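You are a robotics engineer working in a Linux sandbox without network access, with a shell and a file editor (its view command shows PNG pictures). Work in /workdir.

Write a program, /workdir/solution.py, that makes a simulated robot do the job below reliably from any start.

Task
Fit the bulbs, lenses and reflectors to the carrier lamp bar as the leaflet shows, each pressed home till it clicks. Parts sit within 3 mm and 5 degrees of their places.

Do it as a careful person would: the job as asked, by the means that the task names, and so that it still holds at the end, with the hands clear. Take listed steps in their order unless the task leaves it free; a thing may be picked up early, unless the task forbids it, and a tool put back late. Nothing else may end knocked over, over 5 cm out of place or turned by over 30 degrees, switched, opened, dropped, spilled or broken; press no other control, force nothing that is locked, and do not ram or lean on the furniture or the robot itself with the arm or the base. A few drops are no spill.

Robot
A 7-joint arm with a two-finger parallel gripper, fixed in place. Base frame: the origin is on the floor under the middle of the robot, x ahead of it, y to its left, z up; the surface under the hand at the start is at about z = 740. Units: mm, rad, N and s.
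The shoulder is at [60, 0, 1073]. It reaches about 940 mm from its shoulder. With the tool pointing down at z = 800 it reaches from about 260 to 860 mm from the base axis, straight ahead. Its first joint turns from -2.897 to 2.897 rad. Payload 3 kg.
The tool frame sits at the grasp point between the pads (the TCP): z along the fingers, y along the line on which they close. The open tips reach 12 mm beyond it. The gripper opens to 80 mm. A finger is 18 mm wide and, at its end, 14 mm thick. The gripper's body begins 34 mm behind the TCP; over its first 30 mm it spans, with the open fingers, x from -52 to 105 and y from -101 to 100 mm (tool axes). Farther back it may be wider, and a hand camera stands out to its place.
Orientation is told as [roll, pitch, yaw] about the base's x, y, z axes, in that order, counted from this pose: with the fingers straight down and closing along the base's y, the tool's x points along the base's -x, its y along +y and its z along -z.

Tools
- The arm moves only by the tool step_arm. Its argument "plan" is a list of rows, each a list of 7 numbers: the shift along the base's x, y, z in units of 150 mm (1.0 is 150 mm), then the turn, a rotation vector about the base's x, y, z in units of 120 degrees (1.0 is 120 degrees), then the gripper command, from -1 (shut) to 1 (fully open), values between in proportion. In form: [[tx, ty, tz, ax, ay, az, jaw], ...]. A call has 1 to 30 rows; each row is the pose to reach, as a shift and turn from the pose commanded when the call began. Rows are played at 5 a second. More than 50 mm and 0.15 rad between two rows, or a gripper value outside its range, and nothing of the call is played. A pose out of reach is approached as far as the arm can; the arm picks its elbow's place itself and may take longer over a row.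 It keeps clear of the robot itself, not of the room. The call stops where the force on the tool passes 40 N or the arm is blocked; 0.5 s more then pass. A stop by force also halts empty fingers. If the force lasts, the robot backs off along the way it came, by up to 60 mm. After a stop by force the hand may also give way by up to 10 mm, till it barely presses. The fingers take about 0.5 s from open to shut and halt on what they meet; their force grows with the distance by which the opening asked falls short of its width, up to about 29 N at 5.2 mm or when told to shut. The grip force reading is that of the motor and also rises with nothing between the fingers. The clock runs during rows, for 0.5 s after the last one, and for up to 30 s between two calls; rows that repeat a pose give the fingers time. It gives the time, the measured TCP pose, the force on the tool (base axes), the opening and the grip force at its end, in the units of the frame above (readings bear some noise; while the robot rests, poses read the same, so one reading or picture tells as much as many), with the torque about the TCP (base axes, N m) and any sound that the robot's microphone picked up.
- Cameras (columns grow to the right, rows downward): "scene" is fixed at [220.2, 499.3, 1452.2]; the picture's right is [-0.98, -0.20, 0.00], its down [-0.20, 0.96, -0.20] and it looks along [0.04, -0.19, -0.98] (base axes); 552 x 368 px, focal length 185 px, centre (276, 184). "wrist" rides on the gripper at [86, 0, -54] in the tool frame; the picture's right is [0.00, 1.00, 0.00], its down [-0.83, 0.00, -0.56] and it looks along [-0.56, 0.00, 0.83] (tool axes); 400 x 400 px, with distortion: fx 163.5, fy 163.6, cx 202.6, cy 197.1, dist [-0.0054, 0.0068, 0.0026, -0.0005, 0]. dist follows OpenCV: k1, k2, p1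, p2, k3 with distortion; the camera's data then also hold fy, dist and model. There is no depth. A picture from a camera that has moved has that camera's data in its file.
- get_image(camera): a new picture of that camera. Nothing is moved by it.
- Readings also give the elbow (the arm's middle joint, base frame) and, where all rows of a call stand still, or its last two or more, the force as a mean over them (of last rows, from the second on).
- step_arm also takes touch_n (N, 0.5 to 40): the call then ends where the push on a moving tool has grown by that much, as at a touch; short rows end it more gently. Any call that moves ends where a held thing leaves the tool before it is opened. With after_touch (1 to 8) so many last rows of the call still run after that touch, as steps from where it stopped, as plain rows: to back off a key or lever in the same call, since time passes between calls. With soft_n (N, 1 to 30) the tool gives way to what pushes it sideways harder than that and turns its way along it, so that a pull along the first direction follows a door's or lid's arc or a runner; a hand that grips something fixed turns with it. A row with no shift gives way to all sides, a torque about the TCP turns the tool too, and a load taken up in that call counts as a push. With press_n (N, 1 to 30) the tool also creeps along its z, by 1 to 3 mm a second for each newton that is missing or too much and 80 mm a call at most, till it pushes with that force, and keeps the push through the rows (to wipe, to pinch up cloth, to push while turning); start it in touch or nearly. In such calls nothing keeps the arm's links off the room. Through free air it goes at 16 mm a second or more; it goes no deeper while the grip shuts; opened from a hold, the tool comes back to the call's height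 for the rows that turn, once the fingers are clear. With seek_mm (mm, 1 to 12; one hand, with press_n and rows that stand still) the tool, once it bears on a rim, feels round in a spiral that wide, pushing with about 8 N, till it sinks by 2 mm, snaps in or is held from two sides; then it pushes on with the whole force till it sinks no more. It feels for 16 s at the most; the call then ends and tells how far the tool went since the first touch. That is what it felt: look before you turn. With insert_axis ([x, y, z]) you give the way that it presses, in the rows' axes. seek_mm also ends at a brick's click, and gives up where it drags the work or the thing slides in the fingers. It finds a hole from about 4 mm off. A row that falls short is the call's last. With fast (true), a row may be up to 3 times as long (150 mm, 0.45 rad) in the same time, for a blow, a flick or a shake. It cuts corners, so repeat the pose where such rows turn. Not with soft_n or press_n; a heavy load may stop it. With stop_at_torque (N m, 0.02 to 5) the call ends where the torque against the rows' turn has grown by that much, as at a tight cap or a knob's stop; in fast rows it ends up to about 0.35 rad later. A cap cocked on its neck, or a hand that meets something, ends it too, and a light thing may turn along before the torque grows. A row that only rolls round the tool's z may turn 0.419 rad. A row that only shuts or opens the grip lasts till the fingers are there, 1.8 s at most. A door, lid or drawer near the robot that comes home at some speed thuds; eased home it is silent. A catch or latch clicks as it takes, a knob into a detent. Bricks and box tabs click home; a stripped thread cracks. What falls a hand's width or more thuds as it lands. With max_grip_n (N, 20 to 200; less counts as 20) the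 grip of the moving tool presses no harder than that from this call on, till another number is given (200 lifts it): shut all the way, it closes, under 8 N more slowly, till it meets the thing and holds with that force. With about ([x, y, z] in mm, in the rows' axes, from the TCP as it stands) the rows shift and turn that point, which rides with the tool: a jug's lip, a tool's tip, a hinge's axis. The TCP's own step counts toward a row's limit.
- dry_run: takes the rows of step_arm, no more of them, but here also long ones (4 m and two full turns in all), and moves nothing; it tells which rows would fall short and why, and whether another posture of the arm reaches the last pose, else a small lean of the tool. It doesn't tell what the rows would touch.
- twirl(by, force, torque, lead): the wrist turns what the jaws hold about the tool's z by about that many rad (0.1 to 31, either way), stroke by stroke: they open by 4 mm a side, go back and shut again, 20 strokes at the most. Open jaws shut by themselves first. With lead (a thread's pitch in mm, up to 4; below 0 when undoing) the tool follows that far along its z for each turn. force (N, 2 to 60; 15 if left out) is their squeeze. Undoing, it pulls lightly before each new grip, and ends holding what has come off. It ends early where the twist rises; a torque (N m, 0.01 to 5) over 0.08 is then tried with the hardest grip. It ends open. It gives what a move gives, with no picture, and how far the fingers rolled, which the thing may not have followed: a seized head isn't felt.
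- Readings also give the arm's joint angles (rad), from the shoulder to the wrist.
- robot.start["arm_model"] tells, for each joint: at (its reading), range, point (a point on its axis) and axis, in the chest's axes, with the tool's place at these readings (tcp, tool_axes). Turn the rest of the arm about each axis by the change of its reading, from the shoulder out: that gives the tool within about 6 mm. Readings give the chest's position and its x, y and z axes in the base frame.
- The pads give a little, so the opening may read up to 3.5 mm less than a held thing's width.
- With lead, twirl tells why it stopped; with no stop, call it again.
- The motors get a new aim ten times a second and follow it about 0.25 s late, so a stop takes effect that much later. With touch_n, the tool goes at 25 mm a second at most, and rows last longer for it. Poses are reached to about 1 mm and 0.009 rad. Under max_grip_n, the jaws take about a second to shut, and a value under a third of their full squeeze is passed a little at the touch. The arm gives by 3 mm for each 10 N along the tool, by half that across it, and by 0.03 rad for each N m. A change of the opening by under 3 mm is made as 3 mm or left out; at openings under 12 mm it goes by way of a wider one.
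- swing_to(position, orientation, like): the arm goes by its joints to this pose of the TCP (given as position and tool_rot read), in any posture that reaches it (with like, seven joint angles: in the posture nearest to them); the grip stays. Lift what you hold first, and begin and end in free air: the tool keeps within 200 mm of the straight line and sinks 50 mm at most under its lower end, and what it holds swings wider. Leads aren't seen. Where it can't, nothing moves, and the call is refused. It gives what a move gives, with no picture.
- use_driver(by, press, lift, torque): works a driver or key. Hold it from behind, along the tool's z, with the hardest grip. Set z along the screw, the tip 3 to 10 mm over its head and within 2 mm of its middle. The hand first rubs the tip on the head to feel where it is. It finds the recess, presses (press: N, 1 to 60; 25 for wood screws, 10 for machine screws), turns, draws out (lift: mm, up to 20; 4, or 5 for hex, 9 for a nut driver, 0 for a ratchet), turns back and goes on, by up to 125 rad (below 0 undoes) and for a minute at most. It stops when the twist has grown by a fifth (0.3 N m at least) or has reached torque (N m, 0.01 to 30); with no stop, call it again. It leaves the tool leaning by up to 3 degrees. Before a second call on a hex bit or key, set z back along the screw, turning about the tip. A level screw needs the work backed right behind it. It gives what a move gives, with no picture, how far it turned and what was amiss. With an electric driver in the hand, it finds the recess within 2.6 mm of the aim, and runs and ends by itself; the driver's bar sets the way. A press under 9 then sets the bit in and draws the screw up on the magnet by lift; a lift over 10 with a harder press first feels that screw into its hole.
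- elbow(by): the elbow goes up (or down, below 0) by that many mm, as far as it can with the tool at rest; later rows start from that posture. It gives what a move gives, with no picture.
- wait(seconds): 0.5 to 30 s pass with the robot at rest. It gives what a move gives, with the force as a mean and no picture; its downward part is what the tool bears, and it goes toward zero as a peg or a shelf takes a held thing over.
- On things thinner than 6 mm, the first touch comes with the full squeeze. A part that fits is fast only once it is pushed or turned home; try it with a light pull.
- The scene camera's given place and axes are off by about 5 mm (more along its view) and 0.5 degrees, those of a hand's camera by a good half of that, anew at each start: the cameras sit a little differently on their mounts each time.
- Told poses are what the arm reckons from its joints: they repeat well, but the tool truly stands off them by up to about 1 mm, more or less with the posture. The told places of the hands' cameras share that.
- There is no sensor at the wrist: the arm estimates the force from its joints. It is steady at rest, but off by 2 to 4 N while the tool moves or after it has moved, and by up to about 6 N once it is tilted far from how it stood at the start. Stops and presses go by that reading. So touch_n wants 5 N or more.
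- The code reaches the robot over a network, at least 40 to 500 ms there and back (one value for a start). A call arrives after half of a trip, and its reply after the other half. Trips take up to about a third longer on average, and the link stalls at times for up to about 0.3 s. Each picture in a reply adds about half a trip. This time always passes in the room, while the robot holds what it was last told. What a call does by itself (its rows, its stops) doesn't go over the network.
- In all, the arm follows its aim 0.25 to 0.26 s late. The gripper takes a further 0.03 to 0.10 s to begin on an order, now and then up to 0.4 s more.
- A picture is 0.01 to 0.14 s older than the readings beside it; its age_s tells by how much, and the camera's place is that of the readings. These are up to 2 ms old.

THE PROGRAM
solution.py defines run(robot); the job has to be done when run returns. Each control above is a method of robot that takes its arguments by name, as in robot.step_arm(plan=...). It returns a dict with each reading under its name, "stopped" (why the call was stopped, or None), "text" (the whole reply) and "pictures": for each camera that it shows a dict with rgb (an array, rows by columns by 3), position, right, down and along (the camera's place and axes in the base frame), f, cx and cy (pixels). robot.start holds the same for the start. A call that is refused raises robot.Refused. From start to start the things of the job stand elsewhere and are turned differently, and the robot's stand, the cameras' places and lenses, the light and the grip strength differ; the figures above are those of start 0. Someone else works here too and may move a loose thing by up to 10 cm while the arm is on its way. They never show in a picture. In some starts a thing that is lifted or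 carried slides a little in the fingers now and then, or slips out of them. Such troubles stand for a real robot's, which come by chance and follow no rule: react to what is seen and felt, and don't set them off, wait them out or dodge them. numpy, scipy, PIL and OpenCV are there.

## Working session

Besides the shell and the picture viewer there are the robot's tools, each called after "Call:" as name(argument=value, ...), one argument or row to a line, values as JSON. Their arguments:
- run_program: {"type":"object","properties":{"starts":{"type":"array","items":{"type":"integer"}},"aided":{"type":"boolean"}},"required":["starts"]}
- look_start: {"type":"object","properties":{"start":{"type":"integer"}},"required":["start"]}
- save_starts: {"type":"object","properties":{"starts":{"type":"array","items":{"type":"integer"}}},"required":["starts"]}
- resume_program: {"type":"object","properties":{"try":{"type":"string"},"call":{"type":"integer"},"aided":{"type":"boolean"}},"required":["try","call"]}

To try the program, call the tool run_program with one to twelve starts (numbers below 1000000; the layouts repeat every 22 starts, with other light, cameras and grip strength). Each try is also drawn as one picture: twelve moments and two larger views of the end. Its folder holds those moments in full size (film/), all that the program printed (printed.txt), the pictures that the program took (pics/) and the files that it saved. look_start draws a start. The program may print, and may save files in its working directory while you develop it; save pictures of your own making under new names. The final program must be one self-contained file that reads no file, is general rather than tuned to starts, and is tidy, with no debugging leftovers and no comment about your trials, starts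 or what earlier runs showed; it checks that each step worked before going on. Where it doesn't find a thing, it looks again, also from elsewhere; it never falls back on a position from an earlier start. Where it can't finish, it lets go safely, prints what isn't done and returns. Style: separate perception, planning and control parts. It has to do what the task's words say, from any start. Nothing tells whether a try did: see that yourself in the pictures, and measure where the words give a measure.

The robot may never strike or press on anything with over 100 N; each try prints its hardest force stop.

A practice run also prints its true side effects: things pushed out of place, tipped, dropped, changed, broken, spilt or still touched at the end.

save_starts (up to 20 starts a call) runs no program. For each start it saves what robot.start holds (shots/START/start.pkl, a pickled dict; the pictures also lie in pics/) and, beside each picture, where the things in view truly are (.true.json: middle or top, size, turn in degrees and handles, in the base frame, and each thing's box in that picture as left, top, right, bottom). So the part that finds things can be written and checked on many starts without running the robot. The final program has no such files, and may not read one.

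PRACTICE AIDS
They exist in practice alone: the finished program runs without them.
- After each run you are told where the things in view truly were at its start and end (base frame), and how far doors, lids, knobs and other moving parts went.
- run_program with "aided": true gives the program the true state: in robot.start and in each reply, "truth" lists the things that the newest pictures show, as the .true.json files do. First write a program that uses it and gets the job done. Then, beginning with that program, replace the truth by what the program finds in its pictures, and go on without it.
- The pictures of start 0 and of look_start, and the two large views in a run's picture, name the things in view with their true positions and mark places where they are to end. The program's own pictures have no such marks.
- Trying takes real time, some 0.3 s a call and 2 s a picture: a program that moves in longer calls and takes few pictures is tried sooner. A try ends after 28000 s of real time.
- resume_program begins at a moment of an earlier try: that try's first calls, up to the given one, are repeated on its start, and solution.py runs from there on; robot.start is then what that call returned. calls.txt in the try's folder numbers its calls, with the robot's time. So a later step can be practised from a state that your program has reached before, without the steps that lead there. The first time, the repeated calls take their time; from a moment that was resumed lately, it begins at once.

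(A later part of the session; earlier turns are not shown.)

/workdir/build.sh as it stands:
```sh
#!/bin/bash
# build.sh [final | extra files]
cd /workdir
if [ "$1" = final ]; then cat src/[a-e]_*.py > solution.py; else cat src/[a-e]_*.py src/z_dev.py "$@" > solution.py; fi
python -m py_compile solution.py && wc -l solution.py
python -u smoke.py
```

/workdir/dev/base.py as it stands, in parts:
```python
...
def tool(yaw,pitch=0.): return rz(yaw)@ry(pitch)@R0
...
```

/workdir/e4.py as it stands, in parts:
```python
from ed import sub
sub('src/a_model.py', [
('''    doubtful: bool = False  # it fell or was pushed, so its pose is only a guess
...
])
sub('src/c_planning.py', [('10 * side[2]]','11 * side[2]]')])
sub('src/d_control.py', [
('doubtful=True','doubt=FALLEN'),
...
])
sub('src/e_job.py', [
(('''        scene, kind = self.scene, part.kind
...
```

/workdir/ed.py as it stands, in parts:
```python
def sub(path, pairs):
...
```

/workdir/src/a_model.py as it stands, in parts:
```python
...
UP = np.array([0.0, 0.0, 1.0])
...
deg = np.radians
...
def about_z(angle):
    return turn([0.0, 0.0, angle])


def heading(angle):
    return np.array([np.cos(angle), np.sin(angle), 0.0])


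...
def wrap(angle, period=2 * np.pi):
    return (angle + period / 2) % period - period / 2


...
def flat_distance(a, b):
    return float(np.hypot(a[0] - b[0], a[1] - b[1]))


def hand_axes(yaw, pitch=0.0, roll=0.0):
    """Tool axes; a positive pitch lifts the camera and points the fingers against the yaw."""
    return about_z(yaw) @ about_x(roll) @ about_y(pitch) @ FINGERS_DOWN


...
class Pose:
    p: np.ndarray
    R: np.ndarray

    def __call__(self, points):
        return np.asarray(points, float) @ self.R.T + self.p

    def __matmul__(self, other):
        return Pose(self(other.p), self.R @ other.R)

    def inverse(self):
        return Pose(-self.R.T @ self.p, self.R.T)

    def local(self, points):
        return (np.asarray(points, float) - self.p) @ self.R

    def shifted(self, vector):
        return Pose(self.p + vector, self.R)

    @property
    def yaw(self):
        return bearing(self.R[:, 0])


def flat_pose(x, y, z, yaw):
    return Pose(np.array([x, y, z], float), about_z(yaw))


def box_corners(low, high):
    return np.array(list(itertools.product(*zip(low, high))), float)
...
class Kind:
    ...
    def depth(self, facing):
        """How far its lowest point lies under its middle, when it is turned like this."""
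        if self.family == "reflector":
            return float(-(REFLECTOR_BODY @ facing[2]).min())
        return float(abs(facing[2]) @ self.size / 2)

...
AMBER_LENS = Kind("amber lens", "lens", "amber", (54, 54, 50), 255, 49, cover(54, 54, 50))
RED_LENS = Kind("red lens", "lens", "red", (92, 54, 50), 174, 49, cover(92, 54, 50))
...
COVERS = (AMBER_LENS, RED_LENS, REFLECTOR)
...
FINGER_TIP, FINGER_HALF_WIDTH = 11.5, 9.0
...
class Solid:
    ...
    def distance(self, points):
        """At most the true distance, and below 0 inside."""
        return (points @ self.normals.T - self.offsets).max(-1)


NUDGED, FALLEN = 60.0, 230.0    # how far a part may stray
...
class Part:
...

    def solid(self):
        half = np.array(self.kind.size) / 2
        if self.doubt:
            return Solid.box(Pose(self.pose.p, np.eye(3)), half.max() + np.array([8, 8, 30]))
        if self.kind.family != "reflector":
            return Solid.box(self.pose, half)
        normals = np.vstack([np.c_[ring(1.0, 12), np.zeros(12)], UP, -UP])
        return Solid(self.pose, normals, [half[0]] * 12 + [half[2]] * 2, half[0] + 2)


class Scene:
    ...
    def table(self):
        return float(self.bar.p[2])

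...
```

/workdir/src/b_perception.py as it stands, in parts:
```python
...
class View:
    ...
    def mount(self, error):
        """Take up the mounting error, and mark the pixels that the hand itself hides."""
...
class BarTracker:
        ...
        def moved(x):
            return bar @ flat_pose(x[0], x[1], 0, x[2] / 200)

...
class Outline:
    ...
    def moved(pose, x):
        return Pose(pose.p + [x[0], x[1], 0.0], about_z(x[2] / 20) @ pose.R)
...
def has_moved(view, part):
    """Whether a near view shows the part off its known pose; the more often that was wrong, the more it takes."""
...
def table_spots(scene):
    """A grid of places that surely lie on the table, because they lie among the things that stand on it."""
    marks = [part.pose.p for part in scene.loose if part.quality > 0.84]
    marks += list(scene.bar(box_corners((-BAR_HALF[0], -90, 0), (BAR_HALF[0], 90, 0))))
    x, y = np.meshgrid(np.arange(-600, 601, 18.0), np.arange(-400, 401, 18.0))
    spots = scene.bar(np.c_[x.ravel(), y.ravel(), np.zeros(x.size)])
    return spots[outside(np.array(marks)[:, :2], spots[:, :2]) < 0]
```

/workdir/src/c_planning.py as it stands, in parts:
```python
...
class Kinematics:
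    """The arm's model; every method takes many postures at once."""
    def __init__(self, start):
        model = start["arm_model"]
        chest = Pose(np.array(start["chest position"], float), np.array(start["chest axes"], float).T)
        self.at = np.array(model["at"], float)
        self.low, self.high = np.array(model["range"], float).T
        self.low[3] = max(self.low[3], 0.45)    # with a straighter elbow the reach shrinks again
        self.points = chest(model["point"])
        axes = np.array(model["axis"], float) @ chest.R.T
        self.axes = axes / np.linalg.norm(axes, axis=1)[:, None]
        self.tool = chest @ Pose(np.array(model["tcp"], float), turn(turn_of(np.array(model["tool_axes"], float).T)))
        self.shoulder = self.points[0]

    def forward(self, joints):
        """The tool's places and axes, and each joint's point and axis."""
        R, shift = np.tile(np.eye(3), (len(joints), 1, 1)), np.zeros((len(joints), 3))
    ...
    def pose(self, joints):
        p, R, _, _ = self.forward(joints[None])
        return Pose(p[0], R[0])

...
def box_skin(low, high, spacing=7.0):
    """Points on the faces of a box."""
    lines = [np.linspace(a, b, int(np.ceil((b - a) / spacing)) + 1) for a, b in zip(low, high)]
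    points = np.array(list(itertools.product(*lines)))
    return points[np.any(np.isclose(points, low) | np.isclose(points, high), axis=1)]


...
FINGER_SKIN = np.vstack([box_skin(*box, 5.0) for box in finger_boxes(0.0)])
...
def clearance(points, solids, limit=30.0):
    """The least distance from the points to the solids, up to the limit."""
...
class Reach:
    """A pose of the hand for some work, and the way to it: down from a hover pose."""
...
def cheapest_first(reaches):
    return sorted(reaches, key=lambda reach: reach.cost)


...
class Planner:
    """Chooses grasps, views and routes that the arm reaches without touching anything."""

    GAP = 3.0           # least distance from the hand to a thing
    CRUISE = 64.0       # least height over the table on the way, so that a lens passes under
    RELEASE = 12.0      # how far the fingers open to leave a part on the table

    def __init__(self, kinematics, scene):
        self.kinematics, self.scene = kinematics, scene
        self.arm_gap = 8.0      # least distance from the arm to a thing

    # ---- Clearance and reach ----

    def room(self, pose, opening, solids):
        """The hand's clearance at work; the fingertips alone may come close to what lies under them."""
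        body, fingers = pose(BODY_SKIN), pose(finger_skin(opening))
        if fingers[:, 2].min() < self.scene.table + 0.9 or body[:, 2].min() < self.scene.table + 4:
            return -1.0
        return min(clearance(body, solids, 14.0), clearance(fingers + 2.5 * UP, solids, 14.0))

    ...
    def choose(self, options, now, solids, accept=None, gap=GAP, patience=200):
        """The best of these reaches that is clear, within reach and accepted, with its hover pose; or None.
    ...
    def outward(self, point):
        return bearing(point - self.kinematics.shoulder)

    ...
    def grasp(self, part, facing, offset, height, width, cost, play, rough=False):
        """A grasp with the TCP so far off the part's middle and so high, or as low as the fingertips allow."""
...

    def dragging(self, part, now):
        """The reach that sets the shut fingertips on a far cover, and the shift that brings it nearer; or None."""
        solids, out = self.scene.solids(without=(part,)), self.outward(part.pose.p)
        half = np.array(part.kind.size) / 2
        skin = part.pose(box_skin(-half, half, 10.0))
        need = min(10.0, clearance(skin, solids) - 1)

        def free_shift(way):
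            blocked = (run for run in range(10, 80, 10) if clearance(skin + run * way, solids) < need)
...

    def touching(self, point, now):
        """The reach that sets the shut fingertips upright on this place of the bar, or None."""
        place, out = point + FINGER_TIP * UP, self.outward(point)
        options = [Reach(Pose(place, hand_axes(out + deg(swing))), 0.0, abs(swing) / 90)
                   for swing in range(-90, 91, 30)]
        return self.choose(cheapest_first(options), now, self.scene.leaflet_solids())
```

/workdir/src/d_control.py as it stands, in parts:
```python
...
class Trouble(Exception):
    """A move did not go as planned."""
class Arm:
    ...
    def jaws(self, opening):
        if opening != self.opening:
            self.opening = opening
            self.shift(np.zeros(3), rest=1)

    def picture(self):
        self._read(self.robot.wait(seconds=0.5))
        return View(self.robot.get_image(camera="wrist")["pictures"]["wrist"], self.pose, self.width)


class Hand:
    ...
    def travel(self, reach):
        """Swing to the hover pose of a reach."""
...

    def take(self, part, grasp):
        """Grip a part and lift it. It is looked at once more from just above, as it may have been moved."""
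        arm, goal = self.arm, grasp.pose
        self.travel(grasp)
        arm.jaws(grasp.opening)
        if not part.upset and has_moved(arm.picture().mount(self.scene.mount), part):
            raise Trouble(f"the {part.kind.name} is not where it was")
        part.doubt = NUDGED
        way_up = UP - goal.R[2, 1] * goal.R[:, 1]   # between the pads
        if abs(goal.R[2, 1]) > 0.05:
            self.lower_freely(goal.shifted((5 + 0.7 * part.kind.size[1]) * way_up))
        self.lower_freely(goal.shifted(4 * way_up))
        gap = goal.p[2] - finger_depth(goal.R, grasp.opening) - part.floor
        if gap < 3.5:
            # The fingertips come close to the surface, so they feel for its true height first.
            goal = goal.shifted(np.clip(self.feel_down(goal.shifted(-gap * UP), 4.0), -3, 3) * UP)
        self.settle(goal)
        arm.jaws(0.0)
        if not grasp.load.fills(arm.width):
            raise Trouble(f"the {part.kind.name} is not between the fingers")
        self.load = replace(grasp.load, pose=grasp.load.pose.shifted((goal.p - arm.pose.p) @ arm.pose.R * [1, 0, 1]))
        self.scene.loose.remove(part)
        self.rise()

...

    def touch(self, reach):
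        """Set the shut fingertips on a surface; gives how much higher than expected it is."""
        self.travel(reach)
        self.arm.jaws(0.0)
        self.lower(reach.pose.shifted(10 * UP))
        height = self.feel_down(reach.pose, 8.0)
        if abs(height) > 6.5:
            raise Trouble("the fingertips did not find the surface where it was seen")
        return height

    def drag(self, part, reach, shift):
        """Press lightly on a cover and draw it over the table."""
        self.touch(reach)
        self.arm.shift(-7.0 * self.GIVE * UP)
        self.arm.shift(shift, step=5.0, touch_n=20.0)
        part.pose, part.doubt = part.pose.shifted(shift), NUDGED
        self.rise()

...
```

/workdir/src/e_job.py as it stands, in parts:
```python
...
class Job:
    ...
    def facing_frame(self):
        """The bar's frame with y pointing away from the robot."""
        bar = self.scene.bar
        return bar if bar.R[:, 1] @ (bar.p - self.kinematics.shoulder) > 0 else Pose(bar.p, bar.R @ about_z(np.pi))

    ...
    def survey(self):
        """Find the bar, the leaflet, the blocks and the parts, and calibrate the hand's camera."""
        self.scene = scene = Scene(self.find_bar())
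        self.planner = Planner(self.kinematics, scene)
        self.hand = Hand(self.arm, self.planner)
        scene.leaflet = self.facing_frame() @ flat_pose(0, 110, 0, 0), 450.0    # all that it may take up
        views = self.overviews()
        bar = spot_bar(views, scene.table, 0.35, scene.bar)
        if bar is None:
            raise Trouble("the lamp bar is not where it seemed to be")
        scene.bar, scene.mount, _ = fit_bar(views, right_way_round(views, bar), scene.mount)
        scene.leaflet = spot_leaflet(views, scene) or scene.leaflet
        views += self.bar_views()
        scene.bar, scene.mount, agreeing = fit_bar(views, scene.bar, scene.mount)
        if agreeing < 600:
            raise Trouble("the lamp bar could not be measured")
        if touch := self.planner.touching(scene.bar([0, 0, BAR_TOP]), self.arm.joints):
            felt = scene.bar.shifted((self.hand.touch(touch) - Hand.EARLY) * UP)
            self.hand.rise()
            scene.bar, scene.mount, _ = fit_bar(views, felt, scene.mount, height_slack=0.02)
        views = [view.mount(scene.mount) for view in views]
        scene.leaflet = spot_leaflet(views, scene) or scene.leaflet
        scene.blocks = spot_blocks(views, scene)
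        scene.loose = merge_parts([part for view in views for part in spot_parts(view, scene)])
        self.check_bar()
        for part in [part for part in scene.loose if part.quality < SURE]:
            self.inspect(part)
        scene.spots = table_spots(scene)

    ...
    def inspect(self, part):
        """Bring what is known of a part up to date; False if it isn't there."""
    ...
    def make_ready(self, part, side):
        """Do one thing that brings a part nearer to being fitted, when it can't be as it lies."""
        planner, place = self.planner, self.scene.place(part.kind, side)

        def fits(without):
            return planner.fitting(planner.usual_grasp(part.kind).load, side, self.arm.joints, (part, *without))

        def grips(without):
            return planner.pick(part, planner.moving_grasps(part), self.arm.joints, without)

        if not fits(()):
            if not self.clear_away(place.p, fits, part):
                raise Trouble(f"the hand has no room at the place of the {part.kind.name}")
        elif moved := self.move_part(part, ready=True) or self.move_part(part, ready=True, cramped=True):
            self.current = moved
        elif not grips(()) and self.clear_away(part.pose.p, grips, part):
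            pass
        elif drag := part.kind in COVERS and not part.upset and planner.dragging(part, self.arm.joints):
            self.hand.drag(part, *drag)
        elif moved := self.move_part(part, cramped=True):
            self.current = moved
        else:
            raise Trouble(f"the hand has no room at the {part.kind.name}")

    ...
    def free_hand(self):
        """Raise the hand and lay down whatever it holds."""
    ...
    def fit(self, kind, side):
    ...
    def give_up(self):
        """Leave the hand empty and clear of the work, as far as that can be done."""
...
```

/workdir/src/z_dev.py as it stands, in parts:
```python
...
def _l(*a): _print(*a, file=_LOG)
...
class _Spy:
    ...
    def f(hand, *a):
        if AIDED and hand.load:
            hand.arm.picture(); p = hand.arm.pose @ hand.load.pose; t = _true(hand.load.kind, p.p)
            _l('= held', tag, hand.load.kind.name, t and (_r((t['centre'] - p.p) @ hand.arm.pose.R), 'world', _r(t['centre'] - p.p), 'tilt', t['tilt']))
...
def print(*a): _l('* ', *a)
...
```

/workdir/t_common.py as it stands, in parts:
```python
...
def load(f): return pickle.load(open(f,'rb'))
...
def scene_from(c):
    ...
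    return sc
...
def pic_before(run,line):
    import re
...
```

```bash
cd /workdir && export OMP_NUM_THREADS=1 OPENBLAS_NUM_THREADS=1 && python - <<'EOF'
from ed import sub
sub('src/c_planning.py',[
(("    def dragging(self, part, now):","    def touching("),'''    def draws(self, part, solids):
        """Shifts that bring a part nearer to the robot without taking it into a thing or off the table."""
        half, out = np.array(part.kind.size) / 2, self.outward(part.pose.p)
        skin = part.pose(box_skin(-half, half, 10.0))

        def astray(shift):
            return np.hypot(*(self.scene.spots - part.pose.p - shift)[:, :2].T).min()

        def free_shift(way):
            blocked = (run for run in range(10, 80, 10)
                       if clearance(skin + run * way, solids) < need or astray(run * way) > leeway)
            return (next(blocked, 80) - 10) * way

        need, leeway = min(10.0, clearance(skin, solids) - 1), max(30.0, astray(0.0))
        shifts = [free_shift(-heading(out + deg(swing))) for swing in range(-70, 71, 10)]
        return [shift for shift in shifts if -shift @ heading(out) > 12]

    def pressing(self, point):
        """Reaches that press on this place with the back corner of a fingertip; its side would slide."""
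        for swing, lean, spin, sense in itertools.product((0, -15, 15), (25, 35, 43, 50, 56), (90, 60, 120, 25, 155),
                                                          (-1, 1)):
            facing = hand_axes(self.outward(point) + deg(swing), -deg(lean)) @ about_z(deg(sense * spin))
            corners = FINGER_SKIN @ facing.T
            tip = corners[corners[:, 2] < corners[:, 2].min() + 1].mean(0)
            yield Reach(Pose(point - tip, facing), 0.0, lean / 30 + abs(spin - 90) / 60)

    def dragging(self, part, now):
        """The reach that sets a fingertip on a far cover, and the shift that brings it nearer; or None.

        Where the arm reaches, it presses so far back that the cover slides rather than tips over its leading edge.
        """
        solids, body, middle = self.scene.solids(without=(part,)), part.solid(), part.pose.p
        shifts = self.draws(part, solids) if part.has_flat_top and part.floor < self.scene.table + 1 else []
        rise = part.kind.depth(part.pose.R) * UP

        def worth(spot, shift):
            tips = body.distance(spot + self.FRICTION * 2 * rise[2] * shift / np.linalg.norm(shift)) > 0
            return -shift @ heading(self.outward(middle)) * (0.15 if tips else 1) - 0.2 * flat_distance(spot, middle)

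        spots = [middle + [x, y, 0] for x, y in itertools.product(range(-42, 43, 6), repeat=2)]
        spots = [spot for spot in spots if shifts and body.distance(spot) < -5.9
                 and np.linalg.norm(spot + rise - self.kinematics.shoulder) < self.kinematics.span - 3]
        options = [(spot, max(shifts, key=lambda shift: worth(spot, shift))) for spot in spots]
        for spot, shift in sorted(options, key=lambda option: -worth(*option)):
            reach = self.choose(cheapest_first(self.pressing(spot + rise)), now, solids, lambda reach: all(
                self.room(reach.pose.shifted(t * shift), 0.0, solids) >= self.GAP for t in (0.25, 0.5, 0.75, 1.0)))
            if reach is not None:
                return reach, shift
        return None

'''),
("""    RELEASE = 12.0      # how far the fingers open to leave a part on the table
""","""    RELEASE = 12.0      # how far the fingers open to leave a part on the table
    FRICTION = 0.94     # of a cover on the table, at most
"""),
("""        self.shoulder = self.points[0]
""","""        self.shoulder = self.points[0]
        chain = np.array([*self.points[[0, 3, 4]], self.tool([0, 0, FINGER_TIP])])
        self.span = np.linalg.norm(np.diff(chain, axis=0), axis=1).sum()
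""")])
sub('src/a_model.py',[
("""    def solid(self):
        half""","""    @property
    def has_flat_top(self):
        \"\"\"Whether it is a cover with a closed, flat face on top.\"\"\"
        up = self.pose.R[2]
        if self.kind.family == "lens":
            return abs(up).max() > 0.99 and up[2] > -0.5
        return self.kind.family == "reflector" and abs(up[2]) > 0.99

    def solid(self):
        half""")])
sub('src/d_control.py',[
(("    def take(self, part, grasp):","        part.doubt = NUDGED\n        way_up"),'''    def approach(self, reach, part=None):
        """Go to the hover pose and set the fingers; a part is looked at once more, as it may have been moved."""
        self.travel(reach)
        self.arm.jaws(reach.opening)
        if part is not None and not part.upset and has_moved(self.arm.picture().mount(self.scene.mount), part):
            raise Trouble(f"the {part.kind.name} is not where it was")

    def take(self, part, grasp):
        """Grip a part and lift it."""
        arm, goal = self.arm, grasp.pose
        self.approach(grasp, part)
'''),
('''    def touch(self, reach):
        """Set the shut fingertips on a surface; gives how much higher than expected it is."""
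        self.travel(reach)
        self.arm.jaws(0.0)
''','''    def touch(self, reach):
        """Set the shut fingertips on the surface under them; gives how much higher than expected it is."""
'''),
("""        self.touch(reach)
        self.arm.shift(-7.0 * self.GIVE * UP)
        self.arm.shift(shift, step=5.0, touch_n=20.0)
        part.pose, part.doubt = part.pose.shifted(shift), NUDGED
""","""        self.approach(reach, part)
        part.doubt = NUDGED
        self.touch(reach)
        self.arm.shift(-7.0 * self.GIVE * UP)
        self.arm.shift(shift, step=5.0, touch_n=20.0)
        part.pose = part.pose.shifted((self.arm.pose.p - reach.pose.p) * [1, 1, 0])
""")])
sub('src/e_job.py',[
("""            felt = scene.bar""","""            self.hand.approach(touch)
            felt = scene.bar"""),
("part.kind in COVERS and not part.upset and planner.dragging","planner.dragging")])
EOF
cat > t_far.py <<'EOF'
from t_common import *
st=pickle.load(open('shots/13/start.pkl','rb')); K=Kinematics(st); print(K.span)
for run,line in (('024_start123',663),('024_start123',712),('024_start128',788),('023_start47',790)):
    c=load(pic_before(run,line)); sc=scene_from(c); pl=Planner(K,sc)
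    sc.spots=table_spots(scene_from(load(pic_before(run,70))))
    part=max([p for p in sc.loose if p.kind is RED_LENS],key=lambda p:flat_distance(p.pose.p,[0,0])); part.doubt=0
    t=time.time(); r=pl.dragging(part,np.array(c['joints']))
    print(run,part.pose.p.round(),'%.1fs'%(time.time()-t),r and (part.pose.local(r[0].pose([0,0,11])).round(),r[0].pose.R[:,2].round(2),r[0].pose.R[2,1].round(2),(r[1]@part.pose.R).round(),r[0].posture.round(2)))
EOF
python t_far.py
```

```text
954.9391060856544
024_start123 [903. 297. 766.] 1.2s (array([-20., -20.,  37.]), array([ 0.7 ,  0.45, -0.56]), np.float64(-0.35), array([36., 60.,  0.]), array([ 0.02,  1.48,  0.64,  0.79, -0.38,  0.07, -3.1 ]))
024_start123 [919. 312. 766.] 0.3s (array([ 8.,  2., 36.]), array([ 0.63,  0.44, -0.64]), np.float64(0.32), array([38., 14.,  0.]), array([ 0.21,  1.34,  0.32,  0.83,  0.2 ,  0.17, -0.2 ]))
024_start128 [975. 107. 765.] 0.5s (array([-4., 10., 36.]), array([ 0.71,  0.28, -0.64]), np.float64(-0.77), array([-50.,  49.,   0.]), array([-0.03,  1.31,  0.32,  0.86,  0.2 ,  0.18, -2.22]))
023_start47 [822. 379. 765.] 0.2s (array([-12.,  -6.,  31.]), array([ 0.41,  0.08, -0.91]), np.float64(0.18), array([65., 26.,  0.]), array([ 0.32,  1.21,  0.25,  0.93, -0.52,  0.63, -3.05]))
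```

```bash
cd /workdir && cat > exp_far.py <<'EOF'


def experiment(robot):
    """the farthest lenses are pushed farther out, then fitted"""
    job = Job(robot); job.survey(); sc, pl, hand, arm = job.scene, job.planner, job.hand, job.arm
    rng = np.random.default_rng(int(robot.start['pictures']['wrist']['rgb'].sum()) % 100000)
    rad = lambda p: flat_distance(p, job.kinematics.shoulder)
    part = max((p for p in sc.loose if p.kind.family == 'lens'), key=lambda p: rad(p.pose.p)); kind = part.kind
    target = rng.uniform(900, 930); fr = job.facing_frame()
    for _ in range(3):
        if not job.inspect(part): break
        way = heading(pl.outward(part.pose.p)); spot = part.pose.p + 25 * UP - 20 * way
        run = min(target - rad(part.pose.p), 903 - rad(spot), 70); skin = part.pose(box_skin(-np.array(kind.size) / 2, np.array(kind.size) / 2))
        while run > 0 and (abs(fr.local(part.pose.p + run * way)[0]) > 510 or clearance(skin + run * way, sc.solids((part,))) < 8): run -= 5
        if run < 8: break
        far = pl.choose(cheapest_first(pl.pressing(spot + run * way)), arm.joints, sc.solids((part,)), lambda r: pl.choose([replace(r, pose=r.pose.shifted(-run * way))], arm.joints, sc.solids((part,))))
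        if far is None: target -= 8; continue
        try: hand.drag(part, pl.choose([replace(far, pose=far.pose.shifted(-run * way))], arm.joints, sc.solids((part,))), run * way); part.doubt = 0
        except Trouble as e: print(e); job.free_hand()
    job.inspect(part); _l('* PUSHED', kind.name, round(rad(part.pose.p)), 'askew', round(np.degrees(wrap(part.pose.yaw - pl.outward(part.pose.p), np.pi))))
    side = int(np.sign(sc.bar.local(part.pose.p)[0]))
    if kind is RED_LENS: job.fit(AMBER_LENS, side)
    job.current = part
    for p in sc.loose:
        if p.kind is kind and p is not part: p.failures = 20
    job.search = (lambda f: lambda k: None if sum(p.kind is k for p in sc.loose) == 2 else f(k))(job.search)
    try: job.fit(kind, side)
    except Trouble as e: print('GAVE UP', e); job.give_up()
EOF
./build.sh exp_far.py 2>&1 | head -3
```

```text
2243 solution.py
smoke ok: swing_to
```

Call:
run_program(
  starts=[123,128,47,120,122,124,79,62],
  aided=true,
)

```text
start 123: the program ran to its end; ended at 273 s after 183 calls; force stops 0; side effects: none; picture: runs/027_start123/film.png
truly, at the start (base frame, mm): carrier lamp bar middle [447.0, 448.0, 759.0], turned -45.0 degrees; small bulb middle [304.0, 487.0, 747.0], turned -143.0 degrees; large bulb middle [387.0, 215.0, 749.0], turned -40.0 degrees; amber bulb middle [250.0, 360.0, 749.0], turned -82.0 degrees; small bulb middle [534.0, 74.0, 747.0], turned -54.0 degrees; large bulb middle [549.0, 208.0, 749.0], turned -85.0 degrees; amber bulb middle [347.0, 248.0, 749.0], turned 113.0 degrees; round reflector middle [161.0, 523.0, 746.0], turned 140.0 degrees; red lens middle [148.0, 764.0, 765.0], turned 173.0 degrees; amber lens middle [365.0, 773.0, 765.0], turned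 71.0 degrees; round reflector middle [659.0, 368.0, 746.0], turned -123.0 degrees; red lens middle [903.0, 297.0, 765.0], turned -70.0 degrees; amber lens middle [802.0, 233.0, 765.0], turned 146.0 degrees; bulb block middle [285.0, 426.0, 747.0], turned -45.0 degrees; bulb block middle [426.0, 285.0, 747.0], turned -45.0 degrees
truly, at the end (base frame, mm): carrier lamp bar middle [448.0, 448.0, 759.0], turned -45.0 degrees; small bulb middle [304.0, 487.0, 747.0], turned -143.0 degrees; large bulb middle [387.0, 215.0, 749.0], turned -40.0 degrees; amber bulb middle [250.0, 360.0, 749.0], turned -82.0 degrees; small bulb middle [534.0, 74.0, 747.0], turned -54.0 degrees; large bulb middle [549.0, 208.0, 749.0], turned -85.0 degrees; amber bulb middle [347.0, 248.0, 749.0], turned 113.0 degrees; round reflector middle [161.0, 523.0, 746.0], turned 140.0 degrees; red lens middle [148.0, 764.0, 765.0], turned 173.0 degrees; amber lens middle [365.0, 773.0, 765.0], turned 71.0 degrees; round reflector middle [659.0, 368.0, 746.0], turned -123.0 degrees; red lens middle [571.0, 325.0, 789.0], turned -45.0 degrees; amber lens middle [628.0, 268.0, 789.0], turned 135.0 degrees; leaflet middle [653.0, 627.0, 873.0], turned -55.0 degrees; bulb block middle [426.0, 285.0, 747.0], turned -45.0 degrees; bulb block middle [285.0, 426.0, 747.0], turned -45.0 degrees
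2 fitted; calls 183 sim 273 cpu 20

start 128: the program ran to its end; ended at 276 s after 182 calls; force stops 0; side effects: none; picture: runs/027_start128/film.png
truly, at the start (base frame, mm): carrier lamp bar middle [543.0, 376.0, 759.0], turned 132.0 degrees; small bulb middle [359.0, 236.0, 747.0], turned 52.0 degrees; large bulb middle [588.0, 174.0, 749.0], turned 168.0 degrees; amber bulb middle [440.0, 183.0, 749.0], turned -97.0 degrees; amber bulb middle [499.0, 100.0, 749.0], turned 38.0 degrees; round reflector middle [278.0, 597.0, 746.0], turned 44.0 degrees; red lens middle [194.0, 485.0, 765.0], turned -144.0 degrees; amber lens middle [214.0, 670.0, 765.0], turned 132.0 degrees; round reflector middle [826.0, 12.0, 746.0], turned 48.0 degrees; red lens middle [900.0, 117.0, 765.0], turned 53.0 degrees; amber lens middle [664.0, 51.0, 765.0], turned -60.0 degrees; bulb block middle [356.0, 356.0, 747.0], turned -45.0 degrees
truly, at the end (base frame, mm): carrier lamp bar middle [544.0, 376.0, 759.0], turned 132.0 degrees; small bulb middle [359.0, 236.0, 747.0], turned 52.0 degrees; large bulb middle [588.0, 174.0, 749.0], turned 168.0 degrees; amber bulb middle [440.0, 183.0, 749.0], turned -97.0 degrees; small bulb middle [623.0, 133.0, 747.0], turned -112.0 degrees; large bulb middle [590.0, 91.0, 749.0], turned -75.0 degrees; amber bulb middle [499.0, 100.0, 749.0], turned 38.0 degrees; round reflector middle [278.0, 597.0, 746.0], turned 44.0 degrees; red lens middle [194.0, 485.0, 765.0], turned -144.0 degrees; amber lens middle [214.0, 670.0, 765.0], turned 132.0 degrees; round reflector middle [826.0, 12.0, 746.0], turned 48.0 degrees; red lens middle [661.0, 247.0, 789.0], turned 132.0 degrees; amber lens middle [715.0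, 187.0, 789.0], turned -48.0 degrees; leaflet middle [600.0, 625.0, 873.0], turned -42.0 degrees; bulb block middle [497.0, 214.0, 747.0], turned -45.0 degrees; bulb block middle [356.0, 356.0, 747.0], turned -45.0 degrees
2 fitted; calls 182 sim 276 cpu 22

start 47: the program ran to its end; ended at 340 s after 214 calls; force stops 0; side effects: none; picture: runs/027_start47/film.png
truly, at the start (base frame, mm): carrier lamp bar middle [558.0, 483.0, 759.0], turned -44.0 degrees; small bulb middle [438.0, 735.0, 747.0], turned 71.0 degrees; large bulb middle [497.0, 260.0, 749.0], turned -81.0 degrees; amber bulb middle [294.0, 639.0, 749.0], turned -147.0 degrees; small bulb middle [561.0, 347.0, 747.0], turned 27.0 degrees; large bulb middle [657.0, 256.0, 749.0], turned -64.0 degrees; amber bulb middle [698.0, 148.0, 749.0], turned -137.0 degrees; round reflector middle [348.0, 814.0, 746.0], turned 15.0 degrees; red lens middle [265.0, 546.0, 765.0], turned 159.0 degrees; amber lens middle [207.0, 697.0, 765.0], turned 105.0 degrees; round reflector middle [599.0, 178.0, 746.0], turned -180.0 degrees; red lens middle [821.0, 379.0, 765.0], turned 134.0 degrees; amber lens middle [814.0, 231.0, 765.0], turned -100.0 degrees; bulb block middle [391.0, 462.0, 747.0], turned -45.0 degrees
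truly, at the end (base frame, mm): carrier lamp bar middle [558.0, 483.0, 759.0], turned -44.0 degrees; small bulb middle [438.0, 735.0, 747.0], turned 71.0 degrees; large bulb middle [497.0, 260.0, 749.0], turned -81.0 degrees; amber bulb middle [294.0, 639.0, 749.0], turned -147.0 degrees; small bulb middle [561.0, 347.0, 747.0], turned 27.0 degrees; large bulb middle [657.0, 256.0, 749.0], turned -64.0 degrees; amber bulb middle [698.0, 148.0, 749.0], turned -137.0 degrees; round reflector middle [348.0, 814.0, 746.0], turned 15.0 degrees; red lens middle [265.0, 546.0, 765.0], turned 159.0 degrees; amber lens middle [207.0, 697.0, 765.0], turned 105.0 degrees; round reflector middle [599.0, 178.0, 746.0], turned -180.0 degrees; red lens middle [683.0, 362.0, 789.0], turned 136.0 degrees; amber lens middle [741.0, 305.0, 789.0], turned -44.0 degrees; bulb block middle [532.0, 321.0, 747.0], turned -45.0 degrees; bulb block middle [391.0, 462.0, 747.0], turned -45.0 degrees; leaflet middle [719.0, 701.0, 873.0], turned -49.0 degrees
2 fitted; calls 214 sim 339 cpu 28

start 120: the program ran to its end; ended at 358 s after 209 calls; force stops 0; side effects: none; picture: runs/027_start120/film.png
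truly, at the start (base frame, mm): carrier lamp bar middle [683.0, -100.0, 759.0], turned -90.0 degrees; small bulb middle [766.0, 192.0, 747.0], turned -115.0 degrees; large bulb middle [491.0, -108.0, 749.0], turned 117.0 degrees; amber bulb middle [605.0, -5.0, 749.0], turned 91.0 degrees; large bulb middle [770.0, 22.0, 749.0], turned -168.0 degrees; amber bulb middle [801.0, -300.0, 749.0], turned -91.0 degrees; round reflector middle [485.0, 30.0, 746.0], turned -148.0 degrees; red lens middle [529.0, 224.0, 765.0], turned -87.0 degrees; amber lens middle [701.0, 303.0, 765.0], turned 53.0 degrees; round reflector middle [644.0, -457.0, 746.0], turned -95.0 degrees; red lens middle [475.0, -201.0, 765.0], turned -76.0 degrees; amber lens middle [888.0, -307.0, 765.0], turned -19.0 degrees; bulb block middle [553.0, -200.0, 747.0], turned -90.0 degrees; bulb block middle [553.0, 0.0, 747.0], turned -90.0 degrees
truly, at the end (base frame, mm): carrier lamp bar middle [683.0, -100.0, 759.0], turned -90.0 degrees; small bulb middle [766.0, 192.0, 747.0], turned -115.0 degrees; large bulb middle [491.0, -108.0, 749.0], turned 117.0 degrees; amber bulb middle [605.0, -5.0, 749.0], turned 91.0 degrees; small bulb middle [753.0, -135.0, 747.0], turned 34.0 degrees; large bulb middle [770.0, 22.0, 749.0], turned -168.0 degrees; amber bulb middle [801.0, -300.0, 749.0], turned -91.0 degrees; round reflector middle [485.0, 30.0, 746.0], turned -148.0 degrees; red lens middle [529.0, 224.0, 765.0], turned -87.0 degrees; amber lens middle [701.0, 303.0, 765.0], turned 53.0 degrees; round reflector middle [644.0, -457.0, 746.0], turned -95.0 degrees; red lens middle [475.0, -201.0, 765.0], turned -76.0 degrees; amber lens middle [861.0, -270.0, 765.0], turned -19.0 degrees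; bulb block middle [553.0, -200.0, 747.0], turned -90.0 degrees; leaflet middle [904.0, -11.0, 873.0], turned -90.0 degrees; bulb block middle [553.0, 0.0, 747.0], turned -90.0 degrees
0 fitted; calls 209 sim 357 cpu 59

start 122: the program ran to its end; ended at 255 s after 163 calls; force stops 0; side effects: none; picture: runs/027_start122/film.png
truly, at the start (base frame, mm): carrier lamp bar middle [554.0, 412.0, 759.0], turned -45.0 degrees; small bulb middle [434.0, 666.0, 747.0], turned -116.0 degrees; large bulb middle [616.0, 69.0, 749.0], turned -57.0 degrees; amber bulb middle [534.0, 588.0, 749.0], turned -165.0 degrees; small bulb middle [463.0, 209.0, 747.0], turned -27.0 degrees; large bulb middle [790.0, 451.0, 749.0], turned 75.0 degrees; amber bulb middle [407.0, 279.0, 749.0], turned 23.0 degrees; round reflector middle [200.0, 455.0, 746.0], turned 63.0 degrees; red lens middle [258.0, 550.0, 765.0], turned 30.0 degrees; amber lens middle [247.0, 715.0, 765.0], turned -113.0 degrees; round reflector middle [718.0, 65.0, 746.0], turned -36.0 degrees; red lens middle [902.0, 176.0, 765.0], turned 29.0 degrees; amber lens middle [663.0, 157.0, 765.0], turned -37.0 degrees; bulb block middle [532.0, 250.0, 747.0], turned -45.0 degrees; bulb block middle [391.0, 391.0, 747.0], turned -45.0 degrees
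truly, at the end (base frame, mm): carrier lamp bar middle [554.0, 412.0, 759.0], turned -45.0 degrees; small bulb middle [434.0, 666.0, 747.0], turned -116.0 degrees; large bulb middle [616.0, 69.0, 749.0], turned -57.0 degrees; amber bulb middle [534.0, 588.0, 749.0], turned -165.0 degrees; small bulb middle [463.0, 209.0, 747.0], turned -27.0 degrees; large bulb middle [790.0, 451.0, 749.0], turned 75.0 degrees; amber bulb middle [407.0, 279.0, 749.0], turned 23.0 degrees; round reflector middle [200.0, 455.0, 746.0], turned 63.0 degrees; red lens middle [258.0, 550.0, 765.0], turned 30.0 degrees; amber lens middle [247.0, 715.0, 765.0], turned -113.0 degrees; round reflector middle [718.0, 65.0, 746.0], turned -36.0 degrees; red lens middle [677.0, 289.0, 789.0], turned 135.0 degrees; amber lens middle [734.0, 232.0, 789.0], turned -45.0 degrees; leaflet middle [652.0, 668.0, 873.0], turned -44.0 degrees; bulb block middle [532.0, 250.0, 747.0], turned -45.0 degrees; bulb block middle [391.0, 391.0, 747.0], turned -45.0 degrees
2 fitted; calls 163 sim 255 cpu 15

start 124: the program ran to its end; ended at 123 s after 72 calls; force stops 0; side effects: none; picture: runs/027_start124/film.png
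truly, at the start (base frame, mm): carrier lamp bar middle [518.0, 448.0, 759.0], turned -45.0 degrees; small bulb middle [246.0, 552.0, 747.0], turned 23.0 degrees; large bulb middle [417.0, 445.0, 749.0], turned -105.0 degrees; amber bulb middle [557.0, 292.0, 749.0], turned -68.0 degrees; small bulb middle [521.0, 170.0, 747.0], turned 24.0 degrees; large bulb middle [556.0, 562.0, 749.0], turned 136.0 degrees; amber bulb middle [612.0, 112.0, 749.0], turned -169.0 degrees; round reflector middle [387.0, 743.0, 746.0], turned -43.0 degrees; red lens middle [249.0, 426.0, 765.0], turned -35.0 degrees; amber lens middle [242.0, 670.0, 765.0], turned 17.0 degrees; round reflector middle [652.0, 181.0, 746.0], turned 57.0 degrees; red lens middle [832.0, 142.0, 765.0], turned -55.0 degrees; amber lens middle [839.0, 387.0, 765.0], turned -167.0 degrees; bulb block middle [356.0, 427.0, 747.0], turned -45.0 degrees; bulb block middle [497.0, 285.0, 747.0], turned -45.0 degrees
truly, at the end (base frame, mm): carrier lamp bar middle [518.0, 448.0, 759.0], turned -45.0 degrees; small bulb middle [246.0, 552.0, 747.0], turned 23.0 degrees; large bulb middle [417.0, 445.0, 749.0], turned -105.0 degrees; amber bulb middle [557.0, 292.0, 749.0], turned -68.0 degrees; small bulb middle [521.0, 170.0, 747.0], turned 24.0 degrees; large bulb middle [556.0, 562.0, 749.0], turned 136.0 degrees; amber bulb middle [612.0, 112.0, 749.0], turned -169.0 degrees; round reflector middle [387.0, 743.0, 746.0], turned -43.0 degrees; red lens middle [249.0, 426.0, 765.0], turned -35.0 degrees; amber lens middle [242.0, 670.0, 765.0], turned 17.0 degrees; round reflector middle [652.0, 181.0, 746.0], turned 57.0 degrees; red lens middle [832.0, 142.0, 765.0], turned -55.0 degrees; amber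 lens middle [699.0, 268.0, 789.0], turned 135.0 degrees; leaflet middle [693.0, 658.0, 873.0], turned -49.0 degrees; bulb block middle [356.0, 427.0, 747.0], turned -45.0 degrees; bulb block middle [497.0, 285.0, 747.0], turned -45.0 degrees
1 fitted; calls 72 sim 123 cpu 13

start 79: the program ran to its end; ended at 348 s after 215 calls; force stops 0; side effects: none; picture: runs/027_start79/film.png
truly, at the start (base frame, mm): carrier lamp bar middle [448.0, 448.0, 759.0], turned -45.0 degrees; large bulb middle [387.0, 215.0, 749.0], turned -40.0 degrees; amber bulb middle [250.0, 359.0, 749.0], turned -82.0 degrees; small bulb middle [534.0, 74.0, 747.0], turned -54.0 degrees; large bulb middle [549.0, 208.0, 749.0], turned -85.0 degrees; amber bulb middle [347.0, 248.0, 749.0], turned 113.0 degrees; round reflector middle [161.0, 523.0, 746.0], turned 140.0 degrees; red lens middle [149.0, 764.0, 765.0], turned 173.0 degrees; amber lens middle [366.0, 772.0, 765.0], turned 71.0 degrees; round reflector middle [659.0, 368.0, 746.0], turned -123.0 degrees; red lens middle [903.0, 297.0, 765.0], turned -70.0 degrees; amber lens middle [802.0, 233.0, 765.0], turned 146.0 degrees; bulb block middle [426.0, 285.0, 747.0], turned -45.0 degrees
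truly, at the end (base frame, mm): carrier lamp bar middle [448.0, 448.0, 759.0], turned -45.0 degrees; small bulb middle [304.0, 487.0, 747.0], turned -143.0 degrees; large bulb middle [387.0, 215.0, 749.0], turned -40.0 degrees; amber bulb middle [250.0, 359.0, 749.0], turned -82.0 degrees; small bulb middle [534.0, 74.0, 747.0], turned -54.0 degrees; large bulb middle [549.0, 208.0, 749.0], turned -85.0 degrees; amber bulb middle [347.0, 248.0, 749.0], turned 113.0 degrees; round reflector middle [161.0, 523.0, 746.0], turned 140.0 degrees; red lens middle [149.0, 764.0, 765.0], turned 173.0 degrees; amber lens middle [366.0, 772.0, 765.0], turned 71.0 degrees; round reflector middle [659.0, 368.0, 746.0], turned -123.0 degrees; red lens middle [571.0, 325.0, 789.0], turned 135.0 degrees; amber lens middle [628.0, 267.0, 789.0], turned 135.0 degrees; leaflet middle [654.0, 627.0, 873.0], turned -55.0 degrees; bulb block middle [285.0, 426.0, 747.0], turned -45.0 degrees; bulb block middle [426.0, 285.0, 747.0], turned -45.0 degrees
2 fitted; calls 215 sim 348 cpu 25

start 62: the program ran to its end; ended at 310 s after 171 calls; force stops 0; side effects: none; picture: runs/027_start62/film.png
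truly, at the start (base frame, mm): carrier lamp bar middle [543.0, 376.0, 759.0], turned 132.0 degrees; small bulb middle [359.0, 236.0, 747.0], turned 52.0 degrees; large bulb middle [588.0, 174.0, 749.0], turned 168.0 degrees; amber bulb middle [440.0, 183.0, 749.0], turned -97.0 degrees; small bulb middle [623.0, 133.0, 747.0], turned -112.0 degrees; large bulb middle [590.0, 91.0, 749.0], turned -75.0 degrees; amber bulb middle [499.0, 100.0, 749.0], turned 38.0 degrees; round reflector middle [278.0, 597.0, 746.0], turned 44.0 degrees; red lens middle [194.0, 485.0, 765.0], turned -144.0 degrees; amber lens middle [214.0, 670.0, 765.0], turned 132.0 degrees; round reflector middle [826.0, 12.0, 746.0], turned 48.0 degrees; red lens middle [900.0, 117.0, 765.0], turned 53.0 degrees; amber lens middle [664.0, 51.0, 765.0], turned -60.0 degrees; bulb block middle [497.0, 214.0, 747.0], turned -45.0 degrees; bulb block middle [356.0, 356.0, 747.0], turned -45.0 degrees
truly, at the end (base frame, mm): carrier lamp bar middle [544.0, 376.0, 759.0], turned 132.0 degrees; small bulb middle [359.0, 236.0, 747.0], turned 52.0 degrees; large bulb middle [588.0, 174.0, 749.0], turned 168.0 degrees; amber bulb middle [440.0, 183.0, 749.0], turned -97.0 degrees; small bulb middle [623.0, 133.0, 747.0], turned -112.0 degrees; large bulb middle [590.0, 91.0, 749.0], turned -75.0 degrees; amber bulb middle [499.0, 100.0, 749.0], turned 38.0 degrees; round reflector middle [278.0, 597.0, 746.0], turned 44.0 degrees; red lens middle [194.0, 485.0, 765.0], turned -144.0 degrees; amber lens middle [214.0, 670.0, 765.0], turned 132.0 degrees; round reflector middle [826.0, 12.0, 746.0], turned 48.0 degrees; red lens middle [661.0, 247.0, 789.0], turned 132.0 degrees; amber lens middle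 [715.0, 187.0, 789.0], turned -48.0 degrees; leaflet middle [600.0, 625.0, 873.0], turned -42.0 degrees; bulb block middle [497.0, 214.0, 747.0], turned -45.0 degrees; bulb block middle [356.0, 356.0, 747.0], turned -45.0 degrees
2 fitted; calls 171 sim 310 cpu 22
```

```bash
cd /workdir && python summ.py runs/027_start* | head -100; wc -l src/*.py
```

```text
027_start120 (touch 1.0 tip 0.8)D(touch -0.4 tip 34.1)
    81:PUSHED amber lens 910 askew 2
   CD(touch -0.8 tip 34.3)
    126:amber lens [170 180 25] tilt 0 true 0 [2 -0 0] C
    143: right amber lens: the hand has no room at the amber lens
   C
    163: right amber lens: the hand has no room at the amber lens
   C
    183: right amber lens: the hand has no room at the amber lens
   C
    203: right amber lens: the hand has no room at the amber lens
   C
    223: right amber lens: the hand has no room at the amber lens
   C
    243: right amber lens: the hand has no room at the amber lens
   C
    263: right amber lens: the hand has no room at the amber lens
   C
    283: right amber lens: the hand has no room at the amber lens
   C
    303: right amber lens: the hand has no room at the amber lens
   C
    323: right amber lens: the hand has no room at the amber lens
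   C
    343: right amber lens: the hand has no room at the amber lens
   C
    363: right amber lens: the hand has no room at the amber lens
   C
    383: right amber lens: the hand has no room at the amber lens
   C
    403: right amber lens: the hand has no room at the amber lens
   C
    423: right amber lens: the hand has no room at the amber lens
   
    425: GAVE UP the right amber lens could not be fitted
    bar [0.5  0.4  0.09] insp 1.6
027_start122 (touch 1.6 tip 1.3)(x54)D(touch -0.2 tip 33.1)
    88:PUSHED red lens 910 askew 17
   p|mR160R165p| bar [1.   0.4  0.13] insp 2.0
027_start123 (touch 1.0 tip 1.0)D(touch -0.2 tip 32.8)
    80:PUSHED red lens 922 askew -79
   p|CD(touch -0.1 tip 32.9)
    171:red lens [402 182 25] tilt 0 true 0 [1 2 0] mp| bar [0.7  0.5  0.05] insp 1.5
027_start124 (touch 0.9 tip 0.7)(x51)(x53)
    54:PUSHED amber lens 871 askew -15
   p| bar [0.1  0.3  0.12] insp 0.8
027_start128 (touch 1.0 tip 0.5)D(touch -0.8 tip 31.9)
    79:PUSHED red lens 920 askew 44
   p|CD(touch -0.5 tip 32.0)
    171:red lens [-399 -134 25] tilt 0 true 0 [1 1 -0] mp| bar [1.   1.   0.32] insp 1.6
027_start47 (touch 0.9 tip 0.5)D(touch -0.4 tip 33.0)
    79:PUSHED red lens 905 askew -76
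   p|CD(touch -0.7 tip 31.8)
    170:red lens [231 155 25] tilt 0 true 0 [1 3 -0] CD(touch -0.3 tip 32.2)
    217:red lens [213 87 25] tilt 0 true 0 [1 0 -0] mp| bar [0.2  0.4  0.39] insp 1.5
027_start62 (touch 1.0 tip 1.2)D(touch -0.7 tip 32.7)
    80:PUSHED red lens 919 askew 45
   p|CD(touch -0.3 tip 32.9)
    164:red lens [-412 -166 25] tilt 0 true 0 [3 -1 1] mp| bar [0.9  0.6  0.41] insp 1.2
027_start79 (touch 1.4 tip 1.2)(x53)D(touch -0.3 tip 34.6)
    87:PUSHED red lens 912 askew -89
   p|CD(touch -0.8 tip 34.7)
    171:red lens [368 241 25] tilt 0 true 0 [3 0 0] CD(touch -0.1 tip 33.1)
    219:red lens [372 168 25] tilt 0 true 0 [2 2 0] mp| bar [0.5 0.3 0.1] insp 1.2
   320 src/a_model.py
   725 src/b_perception.py
   516 src/c_planning.py
   240 src/d_control.py
   337 src/e_job.py
    77 src/z_dev.py
  2215 total
```

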